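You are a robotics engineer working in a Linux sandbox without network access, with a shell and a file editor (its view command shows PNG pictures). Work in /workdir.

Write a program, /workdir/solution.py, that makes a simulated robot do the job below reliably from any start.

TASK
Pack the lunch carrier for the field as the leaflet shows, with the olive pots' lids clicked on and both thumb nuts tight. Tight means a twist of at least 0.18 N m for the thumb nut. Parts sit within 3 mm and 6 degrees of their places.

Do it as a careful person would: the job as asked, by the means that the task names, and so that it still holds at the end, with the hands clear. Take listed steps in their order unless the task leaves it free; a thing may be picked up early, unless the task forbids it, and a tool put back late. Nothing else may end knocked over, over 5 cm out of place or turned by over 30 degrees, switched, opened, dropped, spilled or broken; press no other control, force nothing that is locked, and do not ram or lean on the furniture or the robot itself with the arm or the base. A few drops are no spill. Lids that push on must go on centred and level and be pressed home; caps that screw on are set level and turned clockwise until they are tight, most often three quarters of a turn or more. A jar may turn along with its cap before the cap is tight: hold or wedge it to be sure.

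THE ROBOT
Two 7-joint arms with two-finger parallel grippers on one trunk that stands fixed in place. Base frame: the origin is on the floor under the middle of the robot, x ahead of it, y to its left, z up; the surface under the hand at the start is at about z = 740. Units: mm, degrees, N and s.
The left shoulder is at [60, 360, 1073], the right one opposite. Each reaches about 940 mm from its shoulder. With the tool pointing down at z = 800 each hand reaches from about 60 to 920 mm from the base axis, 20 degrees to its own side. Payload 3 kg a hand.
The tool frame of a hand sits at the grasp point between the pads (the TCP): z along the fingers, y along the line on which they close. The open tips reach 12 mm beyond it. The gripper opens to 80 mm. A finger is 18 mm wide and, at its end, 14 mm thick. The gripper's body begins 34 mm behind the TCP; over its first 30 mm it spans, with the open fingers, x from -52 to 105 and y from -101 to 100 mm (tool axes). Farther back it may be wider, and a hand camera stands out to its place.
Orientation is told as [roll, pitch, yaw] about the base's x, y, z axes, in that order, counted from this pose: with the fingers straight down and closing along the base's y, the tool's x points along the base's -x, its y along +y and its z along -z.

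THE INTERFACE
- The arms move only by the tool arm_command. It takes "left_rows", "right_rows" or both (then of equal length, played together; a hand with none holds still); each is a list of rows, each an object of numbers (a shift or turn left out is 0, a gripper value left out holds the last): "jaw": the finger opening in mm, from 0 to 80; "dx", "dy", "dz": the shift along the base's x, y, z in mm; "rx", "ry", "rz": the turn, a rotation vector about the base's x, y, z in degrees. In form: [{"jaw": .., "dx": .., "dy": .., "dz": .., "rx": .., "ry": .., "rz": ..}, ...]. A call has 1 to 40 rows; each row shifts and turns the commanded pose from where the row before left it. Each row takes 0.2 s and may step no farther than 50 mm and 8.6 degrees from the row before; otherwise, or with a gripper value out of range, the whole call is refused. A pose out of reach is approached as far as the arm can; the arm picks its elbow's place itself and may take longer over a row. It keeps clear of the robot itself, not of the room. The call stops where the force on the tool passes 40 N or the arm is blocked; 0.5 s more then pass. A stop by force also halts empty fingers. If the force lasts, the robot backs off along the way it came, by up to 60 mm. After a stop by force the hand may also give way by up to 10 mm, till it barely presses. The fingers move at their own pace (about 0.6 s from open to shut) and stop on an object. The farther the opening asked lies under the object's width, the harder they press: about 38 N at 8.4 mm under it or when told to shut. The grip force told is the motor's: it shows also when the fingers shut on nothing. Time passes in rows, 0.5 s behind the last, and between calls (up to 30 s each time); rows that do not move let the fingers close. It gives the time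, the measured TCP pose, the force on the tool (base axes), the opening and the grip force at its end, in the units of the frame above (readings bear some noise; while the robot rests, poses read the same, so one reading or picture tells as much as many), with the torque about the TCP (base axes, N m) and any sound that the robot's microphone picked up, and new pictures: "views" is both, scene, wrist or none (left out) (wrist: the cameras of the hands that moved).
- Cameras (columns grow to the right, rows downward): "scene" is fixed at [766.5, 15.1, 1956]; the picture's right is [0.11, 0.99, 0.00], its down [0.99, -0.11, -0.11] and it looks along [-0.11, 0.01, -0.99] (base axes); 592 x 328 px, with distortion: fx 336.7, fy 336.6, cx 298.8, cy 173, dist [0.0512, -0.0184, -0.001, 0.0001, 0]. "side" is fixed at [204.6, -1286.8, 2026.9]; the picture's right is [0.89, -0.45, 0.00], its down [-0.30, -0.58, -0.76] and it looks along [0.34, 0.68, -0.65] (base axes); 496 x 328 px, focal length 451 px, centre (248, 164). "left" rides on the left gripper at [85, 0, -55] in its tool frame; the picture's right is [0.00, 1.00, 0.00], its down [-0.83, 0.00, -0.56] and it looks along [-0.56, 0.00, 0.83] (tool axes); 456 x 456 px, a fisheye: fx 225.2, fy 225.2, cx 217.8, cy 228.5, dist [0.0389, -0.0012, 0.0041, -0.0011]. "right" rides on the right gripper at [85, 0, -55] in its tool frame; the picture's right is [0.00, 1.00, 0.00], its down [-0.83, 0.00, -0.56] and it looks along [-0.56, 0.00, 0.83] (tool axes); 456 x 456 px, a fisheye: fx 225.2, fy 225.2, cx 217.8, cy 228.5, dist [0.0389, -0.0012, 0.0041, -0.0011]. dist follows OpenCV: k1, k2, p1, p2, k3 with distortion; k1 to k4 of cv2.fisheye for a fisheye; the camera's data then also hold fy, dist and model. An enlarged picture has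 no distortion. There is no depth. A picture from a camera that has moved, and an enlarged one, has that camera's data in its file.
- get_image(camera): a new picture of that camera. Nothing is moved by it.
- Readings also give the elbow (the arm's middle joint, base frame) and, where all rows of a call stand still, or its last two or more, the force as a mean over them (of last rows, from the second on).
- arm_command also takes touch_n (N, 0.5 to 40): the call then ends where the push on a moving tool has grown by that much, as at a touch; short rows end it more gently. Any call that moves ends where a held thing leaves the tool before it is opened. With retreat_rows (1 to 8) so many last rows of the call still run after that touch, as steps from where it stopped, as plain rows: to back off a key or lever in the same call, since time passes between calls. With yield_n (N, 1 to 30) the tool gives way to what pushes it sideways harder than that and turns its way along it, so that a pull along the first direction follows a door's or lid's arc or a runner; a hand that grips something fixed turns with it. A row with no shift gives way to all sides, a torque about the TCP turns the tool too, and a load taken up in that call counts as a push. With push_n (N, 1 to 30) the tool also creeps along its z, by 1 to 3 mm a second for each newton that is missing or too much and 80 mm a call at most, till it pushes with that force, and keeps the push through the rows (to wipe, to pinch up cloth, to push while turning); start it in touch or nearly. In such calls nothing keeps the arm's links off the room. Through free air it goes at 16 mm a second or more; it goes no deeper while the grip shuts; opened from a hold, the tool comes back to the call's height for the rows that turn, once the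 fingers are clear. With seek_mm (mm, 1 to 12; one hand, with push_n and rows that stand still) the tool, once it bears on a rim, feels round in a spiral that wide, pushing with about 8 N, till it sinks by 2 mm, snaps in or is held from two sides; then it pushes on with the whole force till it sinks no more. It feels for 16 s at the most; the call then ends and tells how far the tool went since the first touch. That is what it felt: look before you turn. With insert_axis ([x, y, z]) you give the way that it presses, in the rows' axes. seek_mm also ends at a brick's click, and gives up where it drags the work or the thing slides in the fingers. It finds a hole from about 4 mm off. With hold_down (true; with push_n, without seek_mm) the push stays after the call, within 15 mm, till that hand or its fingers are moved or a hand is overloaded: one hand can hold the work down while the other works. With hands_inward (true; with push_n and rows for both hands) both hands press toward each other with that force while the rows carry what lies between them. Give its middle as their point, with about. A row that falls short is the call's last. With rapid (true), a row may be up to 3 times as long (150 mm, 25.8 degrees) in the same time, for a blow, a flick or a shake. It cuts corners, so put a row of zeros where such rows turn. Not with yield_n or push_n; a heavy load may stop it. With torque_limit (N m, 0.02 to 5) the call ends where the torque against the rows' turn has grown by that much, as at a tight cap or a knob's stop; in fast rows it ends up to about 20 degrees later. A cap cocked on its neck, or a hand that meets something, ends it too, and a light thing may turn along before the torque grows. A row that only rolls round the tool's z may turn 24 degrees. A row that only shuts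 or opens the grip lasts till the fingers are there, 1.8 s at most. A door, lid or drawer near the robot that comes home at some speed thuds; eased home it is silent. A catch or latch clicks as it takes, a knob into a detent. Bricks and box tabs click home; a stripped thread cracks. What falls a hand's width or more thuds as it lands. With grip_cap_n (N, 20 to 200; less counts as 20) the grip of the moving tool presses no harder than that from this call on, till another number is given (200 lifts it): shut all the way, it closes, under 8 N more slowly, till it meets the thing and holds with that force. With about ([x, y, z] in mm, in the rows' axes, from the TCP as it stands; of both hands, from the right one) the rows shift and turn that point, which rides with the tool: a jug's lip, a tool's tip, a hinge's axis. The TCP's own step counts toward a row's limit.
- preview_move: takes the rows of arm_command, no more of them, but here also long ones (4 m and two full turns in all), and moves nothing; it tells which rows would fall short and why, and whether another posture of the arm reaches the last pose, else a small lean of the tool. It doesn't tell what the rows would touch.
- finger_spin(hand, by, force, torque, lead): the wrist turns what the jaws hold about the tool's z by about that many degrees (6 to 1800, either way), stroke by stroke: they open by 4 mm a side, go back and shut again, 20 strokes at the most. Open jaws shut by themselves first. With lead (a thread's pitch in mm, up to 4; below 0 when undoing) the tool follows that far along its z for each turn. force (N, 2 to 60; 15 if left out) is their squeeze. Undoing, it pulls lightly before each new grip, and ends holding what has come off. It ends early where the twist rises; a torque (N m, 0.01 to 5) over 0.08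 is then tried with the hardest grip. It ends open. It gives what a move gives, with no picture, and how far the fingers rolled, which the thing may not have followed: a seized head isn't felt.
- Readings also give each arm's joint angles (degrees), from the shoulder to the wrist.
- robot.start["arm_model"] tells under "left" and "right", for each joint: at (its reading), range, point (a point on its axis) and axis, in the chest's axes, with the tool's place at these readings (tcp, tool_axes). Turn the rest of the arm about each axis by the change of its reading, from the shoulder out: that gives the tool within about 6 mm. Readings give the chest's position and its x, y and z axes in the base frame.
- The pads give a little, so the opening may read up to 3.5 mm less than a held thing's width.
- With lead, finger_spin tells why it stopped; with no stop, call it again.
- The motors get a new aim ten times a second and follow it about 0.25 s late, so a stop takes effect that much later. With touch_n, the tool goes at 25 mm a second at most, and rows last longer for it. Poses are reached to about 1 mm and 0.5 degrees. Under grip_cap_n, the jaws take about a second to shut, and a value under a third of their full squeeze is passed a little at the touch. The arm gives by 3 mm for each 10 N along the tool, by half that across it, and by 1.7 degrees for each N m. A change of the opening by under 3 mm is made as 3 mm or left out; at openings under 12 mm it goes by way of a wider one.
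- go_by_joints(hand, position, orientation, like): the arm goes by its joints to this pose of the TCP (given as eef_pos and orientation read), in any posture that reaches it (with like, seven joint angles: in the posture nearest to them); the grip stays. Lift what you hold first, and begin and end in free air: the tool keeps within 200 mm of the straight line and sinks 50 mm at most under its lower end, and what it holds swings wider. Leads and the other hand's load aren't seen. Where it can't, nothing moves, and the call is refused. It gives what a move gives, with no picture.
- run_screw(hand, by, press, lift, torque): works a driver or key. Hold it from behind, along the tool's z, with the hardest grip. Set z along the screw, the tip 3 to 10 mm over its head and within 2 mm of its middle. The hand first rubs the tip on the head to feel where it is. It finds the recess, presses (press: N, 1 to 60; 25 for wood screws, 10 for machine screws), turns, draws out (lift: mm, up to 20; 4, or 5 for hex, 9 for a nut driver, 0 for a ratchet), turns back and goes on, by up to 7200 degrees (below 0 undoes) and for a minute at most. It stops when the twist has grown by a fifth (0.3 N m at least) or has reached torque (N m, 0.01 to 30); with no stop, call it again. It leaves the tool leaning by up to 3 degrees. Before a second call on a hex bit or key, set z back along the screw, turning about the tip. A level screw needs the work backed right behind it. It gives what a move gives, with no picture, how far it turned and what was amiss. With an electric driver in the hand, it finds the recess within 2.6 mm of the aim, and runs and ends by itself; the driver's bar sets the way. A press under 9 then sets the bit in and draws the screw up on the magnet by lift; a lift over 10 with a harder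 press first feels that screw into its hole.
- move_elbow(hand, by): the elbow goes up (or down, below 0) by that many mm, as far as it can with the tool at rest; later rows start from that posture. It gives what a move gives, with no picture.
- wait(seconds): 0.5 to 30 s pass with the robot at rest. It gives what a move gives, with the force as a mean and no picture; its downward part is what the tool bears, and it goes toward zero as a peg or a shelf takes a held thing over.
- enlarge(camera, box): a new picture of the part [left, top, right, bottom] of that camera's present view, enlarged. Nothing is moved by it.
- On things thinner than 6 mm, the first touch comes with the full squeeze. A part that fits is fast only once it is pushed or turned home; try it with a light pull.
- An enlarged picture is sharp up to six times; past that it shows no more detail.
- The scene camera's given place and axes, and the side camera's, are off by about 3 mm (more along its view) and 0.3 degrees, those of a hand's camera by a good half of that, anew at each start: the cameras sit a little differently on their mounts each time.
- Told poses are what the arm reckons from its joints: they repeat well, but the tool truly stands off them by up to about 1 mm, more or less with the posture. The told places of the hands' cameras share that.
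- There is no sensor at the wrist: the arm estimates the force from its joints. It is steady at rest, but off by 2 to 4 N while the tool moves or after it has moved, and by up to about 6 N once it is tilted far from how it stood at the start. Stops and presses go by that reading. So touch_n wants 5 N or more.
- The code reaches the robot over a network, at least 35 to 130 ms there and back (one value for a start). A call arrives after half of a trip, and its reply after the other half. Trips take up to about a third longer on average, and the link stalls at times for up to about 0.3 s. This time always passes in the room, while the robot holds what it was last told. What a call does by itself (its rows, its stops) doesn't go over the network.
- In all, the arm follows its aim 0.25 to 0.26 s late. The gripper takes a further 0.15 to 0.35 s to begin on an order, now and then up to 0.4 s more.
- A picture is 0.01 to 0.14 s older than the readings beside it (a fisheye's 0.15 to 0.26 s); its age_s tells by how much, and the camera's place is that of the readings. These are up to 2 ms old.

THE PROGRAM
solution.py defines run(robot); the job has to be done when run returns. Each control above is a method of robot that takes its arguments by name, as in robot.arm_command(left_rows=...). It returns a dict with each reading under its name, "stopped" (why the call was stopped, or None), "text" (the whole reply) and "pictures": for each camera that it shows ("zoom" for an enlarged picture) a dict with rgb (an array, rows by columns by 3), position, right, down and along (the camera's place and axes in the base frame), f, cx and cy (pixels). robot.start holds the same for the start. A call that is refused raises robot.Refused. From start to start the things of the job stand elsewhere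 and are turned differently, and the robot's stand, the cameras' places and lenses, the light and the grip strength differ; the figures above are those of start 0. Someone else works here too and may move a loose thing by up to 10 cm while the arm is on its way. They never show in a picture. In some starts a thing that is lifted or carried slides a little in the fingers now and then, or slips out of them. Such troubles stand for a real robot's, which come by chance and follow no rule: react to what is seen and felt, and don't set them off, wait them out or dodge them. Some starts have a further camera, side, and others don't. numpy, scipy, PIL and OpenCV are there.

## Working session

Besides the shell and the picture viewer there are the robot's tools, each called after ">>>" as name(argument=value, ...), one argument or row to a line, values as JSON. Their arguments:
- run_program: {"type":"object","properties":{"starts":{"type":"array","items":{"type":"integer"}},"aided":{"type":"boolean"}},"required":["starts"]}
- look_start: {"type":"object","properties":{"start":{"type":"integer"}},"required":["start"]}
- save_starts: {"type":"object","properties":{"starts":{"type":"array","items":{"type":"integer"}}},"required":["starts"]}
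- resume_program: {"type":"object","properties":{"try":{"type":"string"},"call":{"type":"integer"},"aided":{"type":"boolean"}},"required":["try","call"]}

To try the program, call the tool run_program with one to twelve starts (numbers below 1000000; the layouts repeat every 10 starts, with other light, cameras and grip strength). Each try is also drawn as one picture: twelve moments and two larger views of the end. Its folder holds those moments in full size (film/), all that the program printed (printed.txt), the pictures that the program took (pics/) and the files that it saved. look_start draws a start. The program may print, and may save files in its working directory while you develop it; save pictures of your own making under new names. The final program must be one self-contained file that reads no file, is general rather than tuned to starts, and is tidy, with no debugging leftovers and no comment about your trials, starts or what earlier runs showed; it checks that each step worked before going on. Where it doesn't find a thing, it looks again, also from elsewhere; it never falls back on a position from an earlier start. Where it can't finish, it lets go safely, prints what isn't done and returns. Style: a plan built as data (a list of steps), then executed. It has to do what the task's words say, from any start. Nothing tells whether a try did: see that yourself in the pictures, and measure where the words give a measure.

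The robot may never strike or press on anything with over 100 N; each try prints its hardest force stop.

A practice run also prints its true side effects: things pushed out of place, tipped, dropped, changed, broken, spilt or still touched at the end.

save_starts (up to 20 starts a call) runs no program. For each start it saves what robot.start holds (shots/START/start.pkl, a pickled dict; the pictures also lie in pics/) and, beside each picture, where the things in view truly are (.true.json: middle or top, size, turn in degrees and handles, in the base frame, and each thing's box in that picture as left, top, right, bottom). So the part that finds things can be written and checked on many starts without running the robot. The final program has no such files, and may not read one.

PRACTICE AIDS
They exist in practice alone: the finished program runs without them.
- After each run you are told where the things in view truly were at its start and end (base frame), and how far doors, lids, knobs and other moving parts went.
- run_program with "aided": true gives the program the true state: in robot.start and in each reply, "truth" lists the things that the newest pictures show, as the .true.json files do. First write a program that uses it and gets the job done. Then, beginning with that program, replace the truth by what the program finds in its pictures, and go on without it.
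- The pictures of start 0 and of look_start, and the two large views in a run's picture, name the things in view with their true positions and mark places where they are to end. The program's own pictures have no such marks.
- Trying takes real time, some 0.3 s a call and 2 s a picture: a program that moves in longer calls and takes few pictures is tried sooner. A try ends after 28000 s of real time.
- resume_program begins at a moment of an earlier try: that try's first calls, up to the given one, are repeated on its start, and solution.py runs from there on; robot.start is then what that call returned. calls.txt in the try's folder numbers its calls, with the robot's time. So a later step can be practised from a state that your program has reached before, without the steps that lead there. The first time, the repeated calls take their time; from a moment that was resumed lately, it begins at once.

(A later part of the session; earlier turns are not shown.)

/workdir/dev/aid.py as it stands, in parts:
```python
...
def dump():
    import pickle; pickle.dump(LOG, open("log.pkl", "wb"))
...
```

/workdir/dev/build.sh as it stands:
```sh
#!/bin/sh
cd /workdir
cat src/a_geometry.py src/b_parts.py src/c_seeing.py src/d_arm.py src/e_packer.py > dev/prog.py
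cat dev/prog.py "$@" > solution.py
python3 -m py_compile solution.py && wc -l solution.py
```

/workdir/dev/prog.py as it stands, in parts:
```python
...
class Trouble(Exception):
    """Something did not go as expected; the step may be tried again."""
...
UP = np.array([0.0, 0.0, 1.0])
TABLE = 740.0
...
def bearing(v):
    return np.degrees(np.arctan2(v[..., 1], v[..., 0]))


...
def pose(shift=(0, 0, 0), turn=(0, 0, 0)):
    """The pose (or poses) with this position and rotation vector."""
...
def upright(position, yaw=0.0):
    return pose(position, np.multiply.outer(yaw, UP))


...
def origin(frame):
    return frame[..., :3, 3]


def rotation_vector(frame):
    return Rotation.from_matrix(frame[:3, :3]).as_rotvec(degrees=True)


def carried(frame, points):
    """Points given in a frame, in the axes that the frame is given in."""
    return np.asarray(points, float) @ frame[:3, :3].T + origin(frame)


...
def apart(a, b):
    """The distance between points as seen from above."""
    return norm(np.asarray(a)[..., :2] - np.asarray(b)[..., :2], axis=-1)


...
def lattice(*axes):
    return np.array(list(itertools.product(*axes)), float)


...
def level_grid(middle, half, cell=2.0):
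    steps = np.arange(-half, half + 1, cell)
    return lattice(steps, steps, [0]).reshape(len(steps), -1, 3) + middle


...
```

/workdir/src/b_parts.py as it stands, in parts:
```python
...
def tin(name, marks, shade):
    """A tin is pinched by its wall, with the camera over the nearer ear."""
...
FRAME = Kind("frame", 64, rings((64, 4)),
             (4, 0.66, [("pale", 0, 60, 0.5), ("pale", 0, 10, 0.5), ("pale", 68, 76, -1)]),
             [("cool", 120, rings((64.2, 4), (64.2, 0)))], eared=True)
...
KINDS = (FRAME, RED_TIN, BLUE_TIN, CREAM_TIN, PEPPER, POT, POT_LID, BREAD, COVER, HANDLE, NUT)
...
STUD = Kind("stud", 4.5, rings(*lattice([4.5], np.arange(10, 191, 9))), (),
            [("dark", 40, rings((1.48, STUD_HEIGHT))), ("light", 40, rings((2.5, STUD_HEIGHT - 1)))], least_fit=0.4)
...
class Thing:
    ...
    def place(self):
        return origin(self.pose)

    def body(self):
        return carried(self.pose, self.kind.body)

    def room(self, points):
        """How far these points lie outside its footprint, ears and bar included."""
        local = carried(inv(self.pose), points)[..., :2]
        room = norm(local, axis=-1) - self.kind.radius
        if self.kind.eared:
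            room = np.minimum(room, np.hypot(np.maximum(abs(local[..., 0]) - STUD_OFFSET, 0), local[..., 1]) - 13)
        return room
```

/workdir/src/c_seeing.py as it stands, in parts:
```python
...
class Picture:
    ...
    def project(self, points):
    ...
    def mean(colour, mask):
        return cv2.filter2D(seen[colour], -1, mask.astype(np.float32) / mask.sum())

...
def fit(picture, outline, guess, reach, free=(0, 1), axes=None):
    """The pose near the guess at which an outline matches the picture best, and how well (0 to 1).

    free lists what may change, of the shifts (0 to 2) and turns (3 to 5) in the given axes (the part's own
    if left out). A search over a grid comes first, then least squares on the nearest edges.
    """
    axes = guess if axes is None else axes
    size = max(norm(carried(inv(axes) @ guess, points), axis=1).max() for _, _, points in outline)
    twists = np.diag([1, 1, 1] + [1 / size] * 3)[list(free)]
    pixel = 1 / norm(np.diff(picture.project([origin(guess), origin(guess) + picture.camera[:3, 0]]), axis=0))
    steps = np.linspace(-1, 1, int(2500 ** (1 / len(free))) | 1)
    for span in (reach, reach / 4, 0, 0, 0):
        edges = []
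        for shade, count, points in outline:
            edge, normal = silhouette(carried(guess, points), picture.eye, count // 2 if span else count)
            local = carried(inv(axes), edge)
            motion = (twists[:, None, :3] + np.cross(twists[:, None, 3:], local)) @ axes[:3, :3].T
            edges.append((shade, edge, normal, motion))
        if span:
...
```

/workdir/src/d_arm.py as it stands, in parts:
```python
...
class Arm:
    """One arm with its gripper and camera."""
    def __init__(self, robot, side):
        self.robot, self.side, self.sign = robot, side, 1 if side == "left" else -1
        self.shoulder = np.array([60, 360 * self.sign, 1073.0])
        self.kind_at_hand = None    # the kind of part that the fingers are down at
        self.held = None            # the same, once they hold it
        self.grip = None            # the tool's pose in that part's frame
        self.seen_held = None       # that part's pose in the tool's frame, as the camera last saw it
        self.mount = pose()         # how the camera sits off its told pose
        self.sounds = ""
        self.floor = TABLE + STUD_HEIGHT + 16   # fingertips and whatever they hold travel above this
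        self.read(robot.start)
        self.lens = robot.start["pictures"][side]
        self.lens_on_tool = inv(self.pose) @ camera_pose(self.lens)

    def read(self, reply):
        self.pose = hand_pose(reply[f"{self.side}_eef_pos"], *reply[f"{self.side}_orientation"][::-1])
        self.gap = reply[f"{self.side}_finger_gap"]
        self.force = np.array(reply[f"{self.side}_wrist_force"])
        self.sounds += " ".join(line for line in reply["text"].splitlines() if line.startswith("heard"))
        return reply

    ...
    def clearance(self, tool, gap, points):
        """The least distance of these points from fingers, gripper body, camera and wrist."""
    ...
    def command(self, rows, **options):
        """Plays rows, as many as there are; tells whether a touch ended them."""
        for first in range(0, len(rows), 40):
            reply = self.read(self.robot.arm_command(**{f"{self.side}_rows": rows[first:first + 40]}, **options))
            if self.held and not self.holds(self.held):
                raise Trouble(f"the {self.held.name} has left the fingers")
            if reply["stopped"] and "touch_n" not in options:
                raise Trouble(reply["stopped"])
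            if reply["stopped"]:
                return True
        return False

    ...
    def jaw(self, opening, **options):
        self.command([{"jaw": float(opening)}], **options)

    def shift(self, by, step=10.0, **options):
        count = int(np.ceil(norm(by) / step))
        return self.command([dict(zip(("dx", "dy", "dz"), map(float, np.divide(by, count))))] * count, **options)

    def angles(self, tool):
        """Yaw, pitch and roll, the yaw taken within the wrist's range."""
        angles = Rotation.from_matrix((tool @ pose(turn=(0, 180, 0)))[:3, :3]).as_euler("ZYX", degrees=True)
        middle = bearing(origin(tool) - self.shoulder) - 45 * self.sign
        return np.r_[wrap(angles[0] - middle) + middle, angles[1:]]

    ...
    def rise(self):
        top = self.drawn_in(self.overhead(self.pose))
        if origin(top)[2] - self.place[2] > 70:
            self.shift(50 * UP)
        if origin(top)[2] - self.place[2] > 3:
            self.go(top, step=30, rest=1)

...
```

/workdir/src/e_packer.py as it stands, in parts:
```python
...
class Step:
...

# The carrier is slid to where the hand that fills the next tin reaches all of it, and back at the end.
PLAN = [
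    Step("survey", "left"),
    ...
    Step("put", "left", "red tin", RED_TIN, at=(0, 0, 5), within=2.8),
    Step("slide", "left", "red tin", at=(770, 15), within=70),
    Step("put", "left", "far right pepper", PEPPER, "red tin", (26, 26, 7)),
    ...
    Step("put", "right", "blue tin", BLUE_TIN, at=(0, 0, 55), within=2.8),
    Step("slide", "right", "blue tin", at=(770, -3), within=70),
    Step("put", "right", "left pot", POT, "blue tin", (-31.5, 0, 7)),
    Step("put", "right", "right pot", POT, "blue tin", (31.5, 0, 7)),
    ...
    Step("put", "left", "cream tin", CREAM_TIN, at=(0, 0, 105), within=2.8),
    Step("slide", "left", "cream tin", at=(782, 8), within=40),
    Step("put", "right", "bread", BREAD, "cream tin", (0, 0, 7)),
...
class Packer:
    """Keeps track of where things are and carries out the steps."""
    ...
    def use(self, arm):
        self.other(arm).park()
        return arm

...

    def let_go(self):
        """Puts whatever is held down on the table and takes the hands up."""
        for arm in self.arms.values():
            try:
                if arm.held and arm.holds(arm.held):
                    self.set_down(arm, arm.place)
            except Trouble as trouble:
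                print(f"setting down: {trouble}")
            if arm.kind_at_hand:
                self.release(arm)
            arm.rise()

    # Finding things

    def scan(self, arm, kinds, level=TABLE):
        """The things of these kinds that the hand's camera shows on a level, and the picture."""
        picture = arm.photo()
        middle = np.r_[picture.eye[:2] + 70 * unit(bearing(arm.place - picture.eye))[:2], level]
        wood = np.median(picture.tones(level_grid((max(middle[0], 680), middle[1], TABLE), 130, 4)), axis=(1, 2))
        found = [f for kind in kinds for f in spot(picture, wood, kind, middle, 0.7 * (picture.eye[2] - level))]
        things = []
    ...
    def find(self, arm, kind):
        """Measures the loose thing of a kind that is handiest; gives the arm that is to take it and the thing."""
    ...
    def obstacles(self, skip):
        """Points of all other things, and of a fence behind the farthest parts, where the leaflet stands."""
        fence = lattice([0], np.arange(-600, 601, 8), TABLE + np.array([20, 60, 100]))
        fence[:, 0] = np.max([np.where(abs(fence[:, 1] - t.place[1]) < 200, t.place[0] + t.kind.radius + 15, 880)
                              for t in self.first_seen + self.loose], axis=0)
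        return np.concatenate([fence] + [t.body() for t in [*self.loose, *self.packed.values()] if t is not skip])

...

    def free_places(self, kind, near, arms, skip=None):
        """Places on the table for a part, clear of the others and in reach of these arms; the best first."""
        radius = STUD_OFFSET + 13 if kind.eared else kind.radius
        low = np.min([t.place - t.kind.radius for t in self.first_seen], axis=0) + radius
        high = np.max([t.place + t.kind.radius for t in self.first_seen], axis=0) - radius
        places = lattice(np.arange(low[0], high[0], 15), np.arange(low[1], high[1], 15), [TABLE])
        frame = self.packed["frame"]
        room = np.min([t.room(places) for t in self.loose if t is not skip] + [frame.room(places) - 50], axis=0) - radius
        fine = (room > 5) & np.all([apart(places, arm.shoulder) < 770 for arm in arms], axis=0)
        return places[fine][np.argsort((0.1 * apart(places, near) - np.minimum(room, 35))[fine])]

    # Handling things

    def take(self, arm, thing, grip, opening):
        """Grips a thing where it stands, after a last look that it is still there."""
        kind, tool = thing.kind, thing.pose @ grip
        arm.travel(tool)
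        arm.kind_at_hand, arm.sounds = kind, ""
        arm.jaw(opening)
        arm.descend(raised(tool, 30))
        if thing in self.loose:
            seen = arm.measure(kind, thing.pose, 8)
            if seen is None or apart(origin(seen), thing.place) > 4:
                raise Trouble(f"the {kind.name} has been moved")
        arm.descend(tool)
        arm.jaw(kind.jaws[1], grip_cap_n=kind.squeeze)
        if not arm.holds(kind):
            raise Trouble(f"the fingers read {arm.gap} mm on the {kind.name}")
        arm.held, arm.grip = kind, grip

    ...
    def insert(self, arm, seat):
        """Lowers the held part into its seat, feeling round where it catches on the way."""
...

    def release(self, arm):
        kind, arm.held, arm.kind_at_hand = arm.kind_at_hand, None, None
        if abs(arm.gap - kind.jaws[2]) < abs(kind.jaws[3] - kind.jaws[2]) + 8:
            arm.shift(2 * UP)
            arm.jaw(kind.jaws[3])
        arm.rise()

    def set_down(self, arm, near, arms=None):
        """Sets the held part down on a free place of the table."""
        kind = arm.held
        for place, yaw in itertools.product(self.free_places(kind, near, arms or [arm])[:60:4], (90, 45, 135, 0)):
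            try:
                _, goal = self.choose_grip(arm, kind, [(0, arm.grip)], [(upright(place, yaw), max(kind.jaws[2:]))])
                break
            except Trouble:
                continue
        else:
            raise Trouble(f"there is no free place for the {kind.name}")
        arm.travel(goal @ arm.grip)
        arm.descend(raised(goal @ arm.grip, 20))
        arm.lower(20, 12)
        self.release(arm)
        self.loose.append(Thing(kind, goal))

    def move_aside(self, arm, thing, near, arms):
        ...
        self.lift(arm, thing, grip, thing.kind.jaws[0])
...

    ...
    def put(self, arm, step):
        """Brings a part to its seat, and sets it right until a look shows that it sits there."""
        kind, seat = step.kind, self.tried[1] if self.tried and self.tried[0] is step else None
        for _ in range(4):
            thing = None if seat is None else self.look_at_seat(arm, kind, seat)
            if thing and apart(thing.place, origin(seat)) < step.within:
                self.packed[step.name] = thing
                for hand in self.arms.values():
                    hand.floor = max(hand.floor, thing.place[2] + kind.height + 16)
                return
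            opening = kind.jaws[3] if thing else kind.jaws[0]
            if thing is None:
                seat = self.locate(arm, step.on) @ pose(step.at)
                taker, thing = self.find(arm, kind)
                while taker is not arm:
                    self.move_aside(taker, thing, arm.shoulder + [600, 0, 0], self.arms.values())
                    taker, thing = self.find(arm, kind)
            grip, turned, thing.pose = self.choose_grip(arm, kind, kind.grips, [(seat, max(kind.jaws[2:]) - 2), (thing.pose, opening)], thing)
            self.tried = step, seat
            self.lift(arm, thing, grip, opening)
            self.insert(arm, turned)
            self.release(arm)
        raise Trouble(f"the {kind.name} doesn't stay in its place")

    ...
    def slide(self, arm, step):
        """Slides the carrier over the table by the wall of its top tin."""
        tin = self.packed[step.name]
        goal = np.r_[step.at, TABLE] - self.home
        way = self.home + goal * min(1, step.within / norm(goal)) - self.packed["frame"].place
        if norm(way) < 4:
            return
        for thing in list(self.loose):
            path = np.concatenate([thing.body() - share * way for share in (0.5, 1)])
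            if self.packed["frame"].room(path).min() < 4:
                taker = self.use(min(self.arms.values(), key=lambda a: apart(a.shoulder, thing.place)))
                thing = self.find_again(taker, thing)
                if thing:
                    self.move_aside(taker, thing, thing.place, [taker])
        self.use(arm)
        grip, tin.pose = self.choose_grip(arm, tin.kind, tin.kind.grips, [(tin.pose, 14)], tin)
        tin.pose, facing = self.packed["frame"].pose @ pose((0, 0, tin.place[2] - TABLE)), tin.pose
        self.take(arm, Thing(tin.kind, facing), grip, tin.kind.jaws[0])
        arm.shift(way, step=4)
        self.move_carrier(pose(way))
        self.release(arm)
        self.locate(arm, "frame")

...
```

```bash
cd /workdir && df -h . | tail -1 && python3 - <<'E'
def sub(path, pairs):
    s=open(path).read()
    for a,b in pairs:
        if isinstance(a,tuple):
            i=s.index(a[0]); j=s.index(a[1],i); s=s[:i]+b+s[j:]
        else:
            assert a in s, a
            s=s.replace(a,b)
    open(path,'w').write(s)
open('dev/sub.py','w').write('''def sub(path, *pairs):
    path='/workdir/src/'+path if '/' not in path else path
    s=open(path).read()
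    for a,b in pairs:
        if isinstance(a,tuple):
            i=s.index(a[0]); j=s.index(a[1],i) if a[1] else len(s); s=s[:i]+b+s[j:]
        else:
            assert s.count(a)==1, (s.count(a), a)
            s=s.replace(a,b)
    open(path,'w').write(s)
''')
sub('src/d_arm.py',[('''        self.kind_at_hand = None    # the kind of part that the fingers are down at
        self.held = None            # the same, once they hold it
''','''        self.held = None            # the kind of part in the fingers
'''),
('''                raise Trouble(f"the {self.held.name} has left the fingers")
''','''                lost, self.held = self.held, None
                raise Trouble(f"the {lost.name} has left the fingers")
''')])
sub('src/b_parts.py',[('''    def room(self, points):''','''    def footprint(self):
        points = level_grid(self.place, 96, 6).reshape(-1, 3)
        return points[self.room(points) < 3]

    def room(self, points):''')])
sub('src/e_packer.py',[
(('# The carrier is slid to','PLAN = ['),'''# The carrier is slid to where both hands reach all of a tin, and back before the last tin is filled.
WORK_PLACE = (760, 0, TABLE)
END_PLACE = (780, 6, TABLE)
'''),
('at=(770, 15), within=70','at=WORK_PLACE, within=150'),
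('    Step("slide", "right", "blue tin", at=(770, -3), within=70),\n',''),
('at=(782, 8), within=40','at=END_PLACE, within=40'),
(('    def let_go(self):','    # Finding things'),'''    def let_go(self):
        """Puts whatever is held down on the table and takes the hands up."""
        for arm, _ in itertools.product(self.arms.values(), range(3)):
            try:
                if arm.held:
                    self.set_down(arm, arm.place)
                arm.rise()
            except Trouble as trouble:
                print(f"letting go: {trouble}")

'''),
(('    def free_places(','    # Handling things'),'''    def carrier_track(self):
        """The frame at places along the way that it is slid."""
        frame = self.packed["frame"]
        return [Thing(FRAME, pose(way) @ frame.pose) for way in np.linspace(0 * UP, WORK_PLACE - frame.place, 5)]

    def free_poses(self, kind, near, arms):
        """Poses on the table for a part, clear of the others and in reach of these arms; the best first."""
        seen = np.concatenate([t.footprint() for t in self.first_seen])
        low, high = seen.min(0), seen.max(0)
        places = lattice(np.arange(low[0], high[0], 12), np.arange(low[1], high[1], 12), [TABLE])
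        places = places[np.all([apart(places, arm.shoulder) < 780 for arm in arms], axis=0)]
        rated = []
        for yaw in (0, 45, 90, 135) if kind.eared else (0,):
            points = places[:, None] + Thing(kind, upright((0, 0, 0), yaw)).footprint()
            room = np.min([t.room(points) for t in self.loose] + [t.room(points) - 10 for t in self.carrier_track()], axis=(0, 2))
            fine = (room > 6) & ((points[..., :2] >= low[:2]) & (points[..., :2] <= high[:2])).all((1, 2))
            rated += [(0.1 * apart(place, near) - min(r, 35), upright(place, yaw)) for place, r in zip(places[fine], room[fine])]
        return [place for _, place in sorted(rated, key=lambda r: r[0])]

'''),
('''        arm.kind_at_hand, arm.sounds = kind, ""
''','''        arm.sounds = ""
'''),
('''            raise Trouble(f"the fingers read {arm.gap} mm on the {kind.name}")
''','''            arm.jaw(opening)
            raise Trouble(f"the fingers haven't got the {kind.name}")
'''),
(('    def release(self, arm):','    def set_down('),'''    def release(self, arm):
        kind, arm.held = arm.held, None
        arm.shift(2 * UP)
        arm.jaw(kind.jaws[3])
        arm.rise()

'''),
('''        for place, yaw in itertools.product(self.free_places(kind, near, arms or [arm])[:60:4], (90, 45, 135, 0)):''','''        for place in self.free_poses(kind, near, arms or [arm])[:200:4]:'''),
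('[(upright(place, yaw), max(kind.jaws[2:]))]','[(place, max(kind.jaws[2:]))]'),
('''        for _ in range(4):
            thing = None if seat''','''        for _ in range(5):
            thing = None if seat'''),
('''                while taker is not arm:
                    self.move_aside(taker, thing, arm.shoulder + [600, 0, 0], self.arms.values())
                    taker, thing = self.find(arm, kind)
''','''                if taker is not arm:
                    self.move_aside(taker, thing, arm.shoulder + [600, 0, 0], self.arms.values())
                    self.use(arm)
                    continue
'''),
('goal = np.r_[step.at, TABLE] - self.home','goal = step.at - self.home'),
('''            path = np.concatenate([thing.body() - share * way for share in (0.5, 1)])
''','''            path = np.concatenate([thing.footprint() - share * way for share in (0.5, 0.75, 1)])
'''),
(('        grip, tin.pose = self.choose_grip(arm, tin.kind','        self.take(arm, Thing(tin.kind'),'''        grip, facing = self.choose_grip(arm, tin.kind, tin.kind.grips, [(tin.pose, 14)], tin)
'''),
('''                    break
        self.release(arm)


def run''','''                    break
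        arm.rise()


def run'''),
])
E
cat > dev/debug.py <<'E'


# ======================= debug layer
import pickle, time, traceback
np.set_printoptions(precision=2, suppress=True, linewidth=200)
LOG = []; STATE = dict(step="", calls=0, reply=None)
class Spy:
    def __init__(s, robot): s._r = robot; s.start = robot.start; s.Refused = robot.Refused
    def __getattr__(s, name):
        def call(**k):
            r = getattr(s._r, name)(**k); STATE["calls"] += 1; STATE["reply"] = r
            if name not in ("enlarge", "get_image"): STATE["moves"] = STATE.get("moves", 0) + 1
            if r.get("stopped"): print("    stop:", r["stopped"][:28], r["stopped"][28:][:60] if "changed by as much" not in r["stopped"] else "touch", [r[a + "_eef_pos"] for a in ("left", "right") if a + "_rows" in k or k.get("hand") == a], [r[a + "_wrist_force"] for a in ("left", "right") if a + "_rows" in k])
            for l in r["text"].splitlines():
                if l.startswith("heard"): print("    " + l)
            return r
        return call
def truth_near(name_pose):
    t = (STATE["reply"] or {}).get("truth")
    if not t: return ""
    t = t["things"] if isinstance(t, dict) else t
    if not t: return ""
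    o = min(t, key=lambda o: norm(np.r_[o["centre"][:2], o["foot_top_z"][0]] - origin(name_pose)))
    d = origin(name_pose) - np.r_[o["centre"][:2], o["foot_top_z"][0]]
    return f" | {o['name']} err {d.round(1)} yaw {o['yaw']} tilt {o['tilt']}" if norm(d) < 25 else ""
_fit = fit
def fit(picture, outline, guess, reach, free=(0, 1), axes=None):
    found, score = _fit(picture, outline, guess, reach, free, axes)
    name = [k.name for k in KINDS + (STUD,) if k.outline[0] is outline[0]][0]
    d = inv(guess if axes is None else axes) @ found @ inv(guess) @ (guess if axes is None else axes)
    print(f"  #{STATE['calls']} {'hand' if axes is not None else 'fit'} {name} {score:.2f} at {origin(found).round(1)} yaw {bearing(found[:3,0]):.1f} d {np.r_[origin(d), rotation_vector(d)][list(free)]}" + (truth_near(found) if name != "stud" else ""))
    LOG.append(dict(n=STATE["calls"], step=STATE["step"], name=name, edges=len(outline), camera=picture.camera, data={k: v for k, v in picture.data.items() if k != "rgb"}, guess=guess, found=found, score=score, reach=reach, free=free, axes=axes, truth=(STATE["reply"] or {}).get("truth")))
    return found, score
_solve = solve_mount
def solve_mount(sightings, point):
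    m, miss = _solve(sightings, point); print("  mount", origin(m), rotation_vector(m), "miss %.2f" % miss, len(sightings)); return m, miss
_do = Packer.do
def do(self, step):
    STATE["step"] = f"{step.action} {step.name}"; print(f"== {STATE['step']} (move {STATE.get('moves', 0)})")
    return _do(self, step)
Packer.do = do
_choose = Packer.choose_grip
def choose_grip(self, arm, kind, grips, stations, skip=None):
    c = _choose(self, arm, kind, grips, stations, skip); pts = self.obstacles(skip)
    print("  grip", kind.name, [(arm.angles(p @ c[0]).round().tolist(), round(float(arm.clearance(p @ c[0], g, pts)), 1)) for p, (_, g) in zip(c[1:], stations)]); return c
Packer.choose_grip = choose_grip
_refresh = Packer.refresh
def refresh(self, arm):
    old = list(self.loose); _refresh(self, arm)
    new = [t for t in self.loose if not any(o.kind is t.kind and apart(o.place, t.place) < 15 for o in old)]
    gone = [t for t in old if not any(o.kind is t.kind and apart(o.place, t.place) < 15 for o in self.loose)]
    if new or gone: print(f"  #{STATE['calls']} new", [(t.kind.name, *t.place[:2].round().astype(int).tolist()) for t in new], "gone", [(t.kind.name, *t.place[:2].round().astype(int).tolist()) for t in gone])
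Packer.refresh = refresh
_lower = Arm.lower
def lower(self, height, beyond):
    z = self.place[2]; p = self.place.copy(); _lower(self, height, beyond); print(f"  lowered: left {height - (z - self.place[2]):.1f} side {(self.place - p)[:2]} F {self.force} gap {self.gap}")
Arm.lower = lower
_run = run
def run(robot):
    t0 = time.time()
    try: _run(Spy(robot))
    except Exception: print(traceback.format_exc())
    pickle.dump(LOG, open("log.pkl", "wb"))
    print("calls", STATE["calls"], "real", int(time.time() - t0), "clock", STATE["reply"].get("clock"))
E
dev/build.sh dev/debug.py
```

```text
/dev/vda        252G  2.0G   80G   3% /
1118 solution.py
```

>>> run_program(
  starts=[10],
  aided=true,
)

```text
start 10: the program ran to its end; ended at 205 s after 161 calls; force stops 0; side effects: none; picture: runs/019_start10/film.png
truly, at the start (base frame, mm): carrier frame middle [810.0, 20.0, 835.0], turned -90.0 degrees; red lunch tin middle [911.0, 245.0, 767.0], turned -75.0 degrees; stuffed pepper middle [596.0, 341.0, 759.0], turned -81.0 degrees; stuffed pepper middle [594.0, 273.0, 759.0], turned -66.0 degrees; stuffed pepper middle [615.0, 200.0, 759.0], turned -50.0 degrees; stuffed pepper middle [697.0, 73.0, 759.0], turned -11.0 degrees; blue lunch tin middle [819.0, -183.0, 767.0], turned -94.0 degrees; olive pot middle [623.0, -159.0, 754.0], turned -91.0 degrees; olive pot middle [705.0, -142.0, 754.0], turned -98.0 degrees; cream lunch tin middle [784.0, 453.0, 767.0], turned 1.0 degrees; sesame bread ring middle [639.0, -29.0, 752.0], turned -78.0 degrees; carrier lid middle [821.0, -373.0, 751.0], turned -99.0 degrees; carrier handle middle [741.0, 219.0, 761.0], turned -64.0 degrees; olive pot lid middle [605.0, -294.0, 745.0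], turned -93.0 degrees; olive pot lid middle [688.0, -289.0, 745.0], turned -112.0 degrees; thumb nut middle [607.0, -391.0, 746.0], turned -78.0 degrees
truly, at the end (base frame, mm): carrier frame middle [810.0, 20.0, 835.0], turned -90.0 degrees; red lunch tin middle [911.0, 245.0, 767.0], turned -75.0 degrees; stuffed pepper middle [596.0, 341.0, 759.0], turned -81.0 degrees; stuffed pepper middle [594.0, 273.0, 759.0], turned -66.0 degrees; stuffed pepper middle [615.0, 200.0, 759.0], turned -50.0 degrees; stuffed pepper middle [697.0, 73.0, 759.0], turned -11.0 degrees; blue lunch tin middle [819.0, -183.0, 767.0], turned -94.0 degrees; olive pot middle [623.0, -159.0, 754.0], turned -91.0 degrees; olive pot middle [705.0, -142.0, 754.0], turned -98.0 degrees; cream lunch tin middle [784.0, 453.0, 767.0], turned 1.0 degrees; sesame bread ring middle [639.0, -29.0, 752.0], turned -78.0 degrees; carrier lid middle [821.0, -373.0, 751.0], turned -99.0 degrees; carrier handle middle [741.0, 219.0, 761.0], turned -64.0 degrees; olive pot lid middle [605.0, -294.0, 745.0], turned -93.0 degrees; olive pot lid middle [688.0, -289.0, 745.0], turned -112.0 degrees; thumb nut middle [607.0, -391.0, 746.0], turned -78.0 degrees
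  740. ] yaw -90.0 d [ 4.46 -1.02]
  #106 fit stud 0.37 at [806.7 -57.5 740. ] yaw -90.0 d [-1.97 -2.09]
  #108 fit stud 0.41 at [806.2 -57.8 740. ] yaw -90.0 d [-1.73 -2.53]
  #110 fit stud 0.41 at [806.2 -57.5 740. ] yaw -90.0 d [-2.   -2.52]
  #112 fit stud 0.42 at [802.7 -55.4 740. ] yaw -90.0 d [-4.08 -6.03]
  mount [-6.25 15.94  2.99] [-0.97 -1.11  0.83] miss 2.60 6
calibrate right stud: the views of the stud don't agree
  #114 fit stud 0.43 at [809.6 -59.4 740. ] yaw -90.0 d [-0.08  0.87]
  #116 fit stud 0.47 at [809.8 -59.5 740. ] yaw -90.0 d [0.02 0.16]
  #118 fit stud 0.46 at [811.9 -57.8 740. ] yaw -90.0 d [-1.6   2.21]
  #121 fit stud 0.40 at [809.9 -53.8 740. ] yaw -90.0 d [-5.63  0.3 ]
  #123 fit stud 0.40 at [809.1 -54.2 740. ] yaw -90.0 d [-5.21 -0.58]
  #125 fit stud 0.40 at [806.8 -59.5 740. ] yaw -90.0 d [ 0.02 -2.87]
  #127 fit stud 0.32 at [806.7 -57.6 740. ] yaw -90.0 d [-1.8  -2.89]
  #129 fit stud 0.36 at [807.1 -57.6 740. ] yaw -90.0 d [-1.81 -2.58]
  #131 fit stud 0.39 at [806.5 -57.5 740. ] yaw -90.0 d [-1.94 -3.19]
  #133 fit stud 0.39 at [806.4 -57.7 740. ] yaw -90.0 d [-1.7 -3.2]
calibrate right stud: the stud is not to be made out
  #135 fit stud 0.38 at [811.4 -57.6 740. ] yaw -90.0 d [-1.85  1.8 ]
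  #140 fit stud 0.54 at [808.8 -59.5 740. ] yaw -90.0 d [-2.55  1.21]
  #143 fit stud 0.45 at [809.7 -59.4 740. ] yaw -90.0 d [-0.11  0.89]
  #145 fit stud 0.47 at [811.5 -58.1 740. ] yaw -90.0 d [-1.41  2.74]
  #148 fit stud 0.40 at [810.1 -54.4 740. ] yaw -90.0 d [-5.07  1.26]
  #150 fit stud 0.37 at [808.9 -60.  740. ] yaw -90.0 d [0.53 0.08]
  #152 fit stud 0.40 at [806.3 -59.4 740. ] yaw -90.0 d [-0.06 -2.5 ]
  #154 fit stud 0.35 at [806.3 -57.5 740. ] yaw -90.0 d [-1.98 -2.52]
  #156 fit stud 0.42 at [806.4 -57.9 740. ] yaw -90.0 d [-1.53 -2.38]
  #158 fit stud 0.42 at [803.9 -55.2 740. ] yaw -90.0 d [-4.25 -4.9 ]
  #160 fit stud 0.38 at [809.4 -57.5 740. ] yaw -90.0 d [-1.93  0.56]
calibrate right stud: the stud is not to be made out
gave up on: calibrate right stud
Not done: calibrate right stud; calibrate left stud; put red tin; slide red tin; put far right pepper; put far left pepper; put near right pepper; put near left pepper; put blue tin; put left pot; put right pot; put left pot's lid; press left pot's lid; put right pot's lid; press right pot's lid; put cream tin; slide cream tin; put bread; put carrier lid; put handle; put right nut; tighten right nut; put left nut; tighten left nut
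calls 161 real 223 clock 205.1
```

```bash
cd /workdir && python3 - <<'E'
import sys; sys.path.insert(0,'dev')
from sub import sub
sub('c_seeing.py',('''    pixel = 1 / norm(np.diff(picture.project([origin(guess), origin(guess) + picture.camera[:3, 0]]), axis=0))
''','''    middle = carried(guess, outline[0][2].mean(0))
    pixel = 1 / norm(np.diff(picture.project([middle, middle + picture.camera[:3, 0]]), axis=0))
'''))
sub('/workdir/dev/debug.py',('''    try: _run(Spy(robot))
    except Exception: print(traceback.format_exc())
''','''    import contextlib, io
    out = io.StringIO()
    with contextlib.redirect_stdout(out):
        try: _run(Spy(robot))
        except Exception: print(traceback.format_exc())
    open("dbg.txt", "w").write(out.getvalue())
    print("\\n".join(l[:150] for l in out.getvalue().splitlines() if l and not l.startswith(("  ", "==")))[-700:])
'''))
E
dev/build.sh dev/debug.py; head -12 runs/019_start10/printed.txt
```

```text
1124 solution.py
== survey  (move 0)
  #4 new [('carrier lid', 816, -376), ('olive pot', 626, -162), ('thumb nut', 662, -376), ('olive pot', 706, -146), ('pot lid', 606, -296), ('pot lid', 688, -292), ('blue tin', 816, -190), ('thumb nut', 610, -392)] gone []
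  #6 new [('frame', 809, 14), ('pepper', 697, 70), ('bread', 643, -32)] gone []
  #9 new [('pepper', 594, 340), ('handle', 736, 220), ('cream tin', 780, 450), ('pepper', 592, 274), ('red tin', 908, 242), ('pepper', 612, 202)] gone []
  #15 fit frame 0.48 at [807.8  18.7 740. ] yaw 89.1 d [ 2.88  0.69 -0.88] | carrier frame err [-2.2 -1.3  0. ] yaw -90.0 tilt 0
== calibrate right stud (move 9)
  #17 fit stud 0.59 at [808.9 -59.5 740. ] yaw -90.9 d [-0.81  2.22]
  #20 fit stud 0.53 at [809.7 -59.5 740. ] yaw -90.9 d [0.01 0.85]
  #22 fit stud 0.44 at [811.8 -58.  740. ] yaw -90.9 d [-1.52  2.91]
  #25 fit stud 0.40 at [809.8 -54.2 740. ] yaw -90.9 d [-5.26  0.88]
  #27 fit stud 0.40 at [809.2 -53.9 740. ] yaw -90.9 d [-5.56  0.3 ]
  #29 fit stud 0.34 at [807.8 -64.1 740. ] yaw -90.9 d [ 4.63 -0.94]
```

>>> run_program(
  starts=[10],
  aided=true,
)

```text
start 10: the program ran to its end; ended at 139 s after 110 calls; force stops 0; side effects: none; picture: runs/020_start10/film.png
truly, at the start (base frame, mm): carrier frame middle [810.0, 20.0, 835.0], turned -90.0 degrees; red lunch tin middle [911.0, 245.0, 767.0], turned -75.0 degrees; stuffed pepper middle [596.0, 341.0, 759.0], turned -81.0 degrees; stuffed pepper middle [594.0, 273.0, 759.0], turned -66.0 degrees; stuffed pepper middle [615.0, 200.0, 759.0], turned -50.0 degrees; stuffed pepper middle [697.0, 73.0, 759.0], turned -11.0 degrees; blue lunch tin middle [819.0, -183.0, 767.0], turned -94.0 degrees; olive pot middle [623.0, -159.0, 754.0], turned -91.0 degrees; olive pot middle [705.0, -142.0, 754.0], turned -98.0 degrees; cream lunch tin middle [784.0, 453.0, 767.0], turned 1.0 degrees; sesame bread ring middle [639.0, -29.0, 752.0], turned -78.0 degrees; carrier lid middle [821.0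, -373.0, 751.0], turned -99.0 degrees; carrier handle middle [741.0, 219.0, 761.0], turned -64.0 degrees; olive pot lid middle [605.0, -294.0, 745.0], turned -93.0 degrees; olive pot lid middle [688.0, -289.0, 745.0], turned -112.0 degrees; thumb nut middle [607.0, -391.0, 746.0], turned -78.0 degrees
truly, at the end (base frame, mm): carrier frame middle [810.0, 20.0, 835.0], turned -90.0 degrees; red lunch tin middle [911.0, 245.0, 767.0], turned -75.0 degrees; stuffed pepper middle [596.0, 341.0, 759.0], turned -81.0 degrees; stuffed pepper middle [594.0, 273.0, 759.0], turned -66.0 degrees; stuffed pepper middle [615.0, 200.0, 759.0], turned -50.0 degrees; stuffed pepper middle [697.0, 73.0, 759.0], turned -11.0 degrees; blue lunch tin middle [819.0, -183.0, 767.0], turned -94.0 degrees; olive pot middle [623.0, -159.0, 754.0], turned -91.0 degrees; olive pot middle [705.0, -142.0, 754.0], turned -98.0 degrees; cream lunch tin middle [784.0, 453.0, 767.0], turned 1.0 degrees; sesame bread ring middle [639.0, -29.0, 752.0], turned -78.0 degrees; carrier lid middle [821.0, -373.0, 751.0], turned -99.0 degrees; carrier handle middle [741.0, 219.0, 761.0], turned -64.0 degrees; olive pot lid middle [605.0, -294.0, 745.0], turned -93.0 degrees; olive pot lid middle [688.0, -289.0, 745.0], turned -112.0 degrees; thumb nut middle [607.0, -391.0, 746.0], turned -78.0 degrees
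calibrate right stud: the right stud isn't where it should be
calibrate right stud: the stud is not to be made out
calibrate right stud: the views of the stud don't agree
calibrate right stud: the right stud isn't where it should be
calibrate right stud: the right stud isn't where it should be
calibrate right stud: the views of the stud don't agree
gave up on: calibrate right stud
Not done: calibrate right stud; calibrate left stud; put red tin; slide red tin; put far right pepper; put far left pepper; put near right pepper; put
calls 110 real 156 clock 139.2
```

```bash
cd /workdir; cat runs/020_start10/dbg.txt | head -100; ls runs/020_start10/pics | head -80; cat runs/020_start10/printed.txt
```

```text
== survey  (move 0)
  #4 new [('carrier lid', 817, -374), ('thumb nut', 663, -376), ('olive pot', 625, -162), ('pot lid', 689, -290), ('olive pot', 707, -146), ('pot lid', 607, -294), ('blue tin', 817, -188), ('thumb nut', 611, -390)] gone []
  #6 new [('frame', 808, 14), ('pepper', 696, 70), ('bread', 642, -34)] gone []
  #9 new [('pepper', 593, 340), ('handle', 737, 218), ('cream tin', 779, 450), ('pepper', 591, 274), ('red tin', 907, 242), ('pepper', 611, 202)] gone []
  #15 fit frame 0.45 at [807.8  18.1 740. ] yaw 89.1 d [ 1.71 -0.19 -0.91] | carrier frame err [-2.2 -1.9  0. ] yaw -90.0 tilt 0
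== calibrate right stud (move 9)
  #17 fit stud 0.37 at [812.4 -56.3 740. ] yaw -90.9 d [-4.73  5.8 ]
  #21 fit stud 0.38 at [802.9 -58.1 740. ] yaw -90.0 d [-4.47 -5.12]
calibrate right stud: the right stud isn't where it should be
  #25 fit stud 0.44 at [806.5 -58.4 740. ] yaw -90.0 d [-5.05 -1.53]
  #28 fit stud 0.53 at [809.6 -59.6 740. ] yaw -90.0 d [1.24 3.11]
  #30 fit stud 0.46 at [810.2 -61.2 740. ] yaw -90.0 d [2.8  3.67]
  #33 fit stud 0.39 at [809. -60. 740.] yaw -90.0 d [1.57 2.51]
  #35 fit stud 0.41 at [806.7 -57.5 740. ] yaw -90.0 d [-0.86  0.15]
  #37 fit stud 0.34 at [807.  -55.4 740. ] yaw -90.0 d [-3.01  0.52]
  #39 fit stud 0.35 at [806.  -64.3 740. ] yaw -90.0 d [ 5.95 -0.56]
  #41 fit stud 0.31 at [805.9 -55.5 740. ] yaw -90.0 d [-2.9  -0.65]
  #43 fit stud 0.44 at [806.3 -58.  740. ] yaw -90.0 d [-0.42 -0.2 ]
  #45 fit stud 0.42 at [805.9 -57.1 740. ] yaw -90.0 d [-1.31 -0.62]
calibrate right stud: the stud is not to be made out
  #47 fit stud 0.48 at [809.6 -59.7 740. ] yaw -90.0 d [1.32 3.08]
  #49 fit stud 0.55 at [809.8 -59.5 740. ] yaw -90.0 d [-0.17  0.19]
  #51 fit stud 0.44 at [811.5 -57.6 740. ] yaw -90.0 d [-2.14  1.93]
  #54 fit stud 0.41 at [810. -54. 740.] yaw -90.0 d [-5.74  0.45]
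  #56 fit stud 0.38 at [802.8 -58.7 740. ] yaw -90.0 d [-0.98 -6.76]
  #58 fit stud 0.42 at [806.4 -57.8 740. ] yaw -90.0 d [-1.87 -3.23]
  #60 fit stud 0.41 at [805.9 -57.3 740. ] yaw -90.0 d [-2.36 -3.74]
  #62 fit stud 0.43 at [806.1 -57.7 740. ] yaw -90.0 d [-1.99 -3.48]
  #64 fit stud 0.42 at [805.9 -57.4 740. ] yaw -90.0 d [-2.27 -3.67]
  #66 fit stud 0.37 at [809.1 -57.8 740. ] yaw -90.0 d [-1.91 -0.49]
  mount [-1.5  12.93  0.8 ] [-0.86 -0.84  0.52] miss 3.13 7
calibrate right stud: the views of the stud don't agree
  #68 fit stud 0.39 at [804.2 -56.1 740. ] yaw -90.0 d [-3.63 -5.39]
  #73 fit stud 0.36 at [813.1 -57.8 740. ] yaw -90.0 d [-5.22  6.4 ]
calibrate right stud: the right stud isn't where it should be
  #77 fit stud 0.37 at [813.  -56.9 740. ] yaw -90.0 d [-5.22  5.77]
  #81 fit stud 0.38 at [804.1 -54.  740. ] yaw -90.0 d [-3.08 -6.02]
calibrate right stud: the right stud isn't where it should be
  #85 fit stud 0.35 at [811.2 -57.6 740. ] yaw -90.0 d [0.4  0.99]
  #89 fit stud 0.44 at [806.9 -60.4 740. ] yaw -90.0 d [ 3.34 -2.53]
  #92 fit stud 0.41 at [807.8 -62.8 740. ] yaw -90.0 d [2.4  0.86]
  #94 fit stud 0.34 at [801.2 -54.8 740. ] yaw -90.0 d [-5.64 -5.72]
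  #97 fit stud 0.36 at [807.  -64.3 740. ] yaw -90.0 d [3.87 0.03]
  #99 fit stud 0.42 at [806.6 -57.9 740. ] yaw -90.0 d [-2.52 -0.31]
  #101 fit stud 0.43 at [806.2 -58.  740. ] yaw -90.0 d [-2.41 -0.7 ]
  #103 fit stud 0.44 at [805.8 -58.1 740. ] yaw -90.0 d [-2.32 -1.17]
  #105 fit stud 0.45 at [803.7 -55.3 740. ] yaw -90.0 d [-5.07 -3.18]
  #107 fit stud 0.44 at [805.1 -59.8 740. ] yaw -90.0 d [-0.66 -1.8 ]
  #109 fit stud 0.35 at [801.5 -55.7 740. ] yaw -90.0 d [-4.68 -5.45]
  mount [-5.11  4.91 -4.85] [-0.52 -0.41  0.02] miss 3.04 6
calibrate right stud: the views of the stud don't agree
gave up on: calibrate right stud
Not done: calibrate right stud; calibrate left stud; put red tin; slide red tin; put far right pepper; put far left pepper; put near right pepper; put near left pepper; put blue tin; put left pot; put right pot; put left pot's lid; press left pot's lid; put right pot's lid; press right pot's lid; put cream tin; slide cream tin; put bread; put carrier lid; put handle; put right nut; tighten right nut; put left nut; tighten left nut
000_left.json
000_left.png
000_right.json
000_right.png
000_scene.json
000_scene.png
000_side.json
000_side.png
005_right.json
005_right.png
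007_right.json
007_right.png
011_left.json
011_left.png
014_left.json
014_left.png
018_right.json
018_right.png
019_zoom.json
019_zoom.png
021_zoom.json
021_zoom.png
023_right.json
023_right.png
026_zoom.json
026_zoom.png
028_right.json
028_right.png
031_zoom.json
031_zoom.png
035_zoom.json
035_zoom.png
037_zoom.json
037_zoom.png
041_zoom.json
041_zoom.png
043_zoom.json
043_zoom.png
045_zoom.json
045_zoom.png
047_zoom.json
047_zoom.png
050_zoom.json
050_zoom.png
052_zoom.json
052_zoom.png
054_zoom.json
054_zoom.png
057_zoom.json
057_zoom.png
059_zoom.json
059_zoom.png
061_zoom.json
061_zoom.png
065_zoom.json
065_zoom.png
067_zoom.json
067_zoom.png
069_zoom.json
069_zoom.png
071_zoom.json
071_zoom.png
074_zoom.json
074_zoom.png
076_zoom.json
076_zoom.png
078_zoom.json
078_zoom.png
080_zoom.json
080_zoom.png
085_right.json
085_right.png
087_zoom.json
087_zoom.png
090_right.json
090_right.png
092_zoom.json
092_zoom.png
094_right.json
094_right.png
calibrate right stud: the right stud isn't where it should be
calibrate right stud: the stud is not to be made out
calibrate right stud: the views of the stud don't agree
calibrate right stud: the right stud isn't where it should be
calibrate right stud: the right stud isn't where it should be
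calibrate right stud: the views of the stud don't agree
gave up on: calibrate right stud
Not done: calibrate right stud; calibrate left stud; put red tin; slide red tin; put far right pepper; put far left pepper; put near right pepper; put
calls 110 real 156 clock 139.2
```

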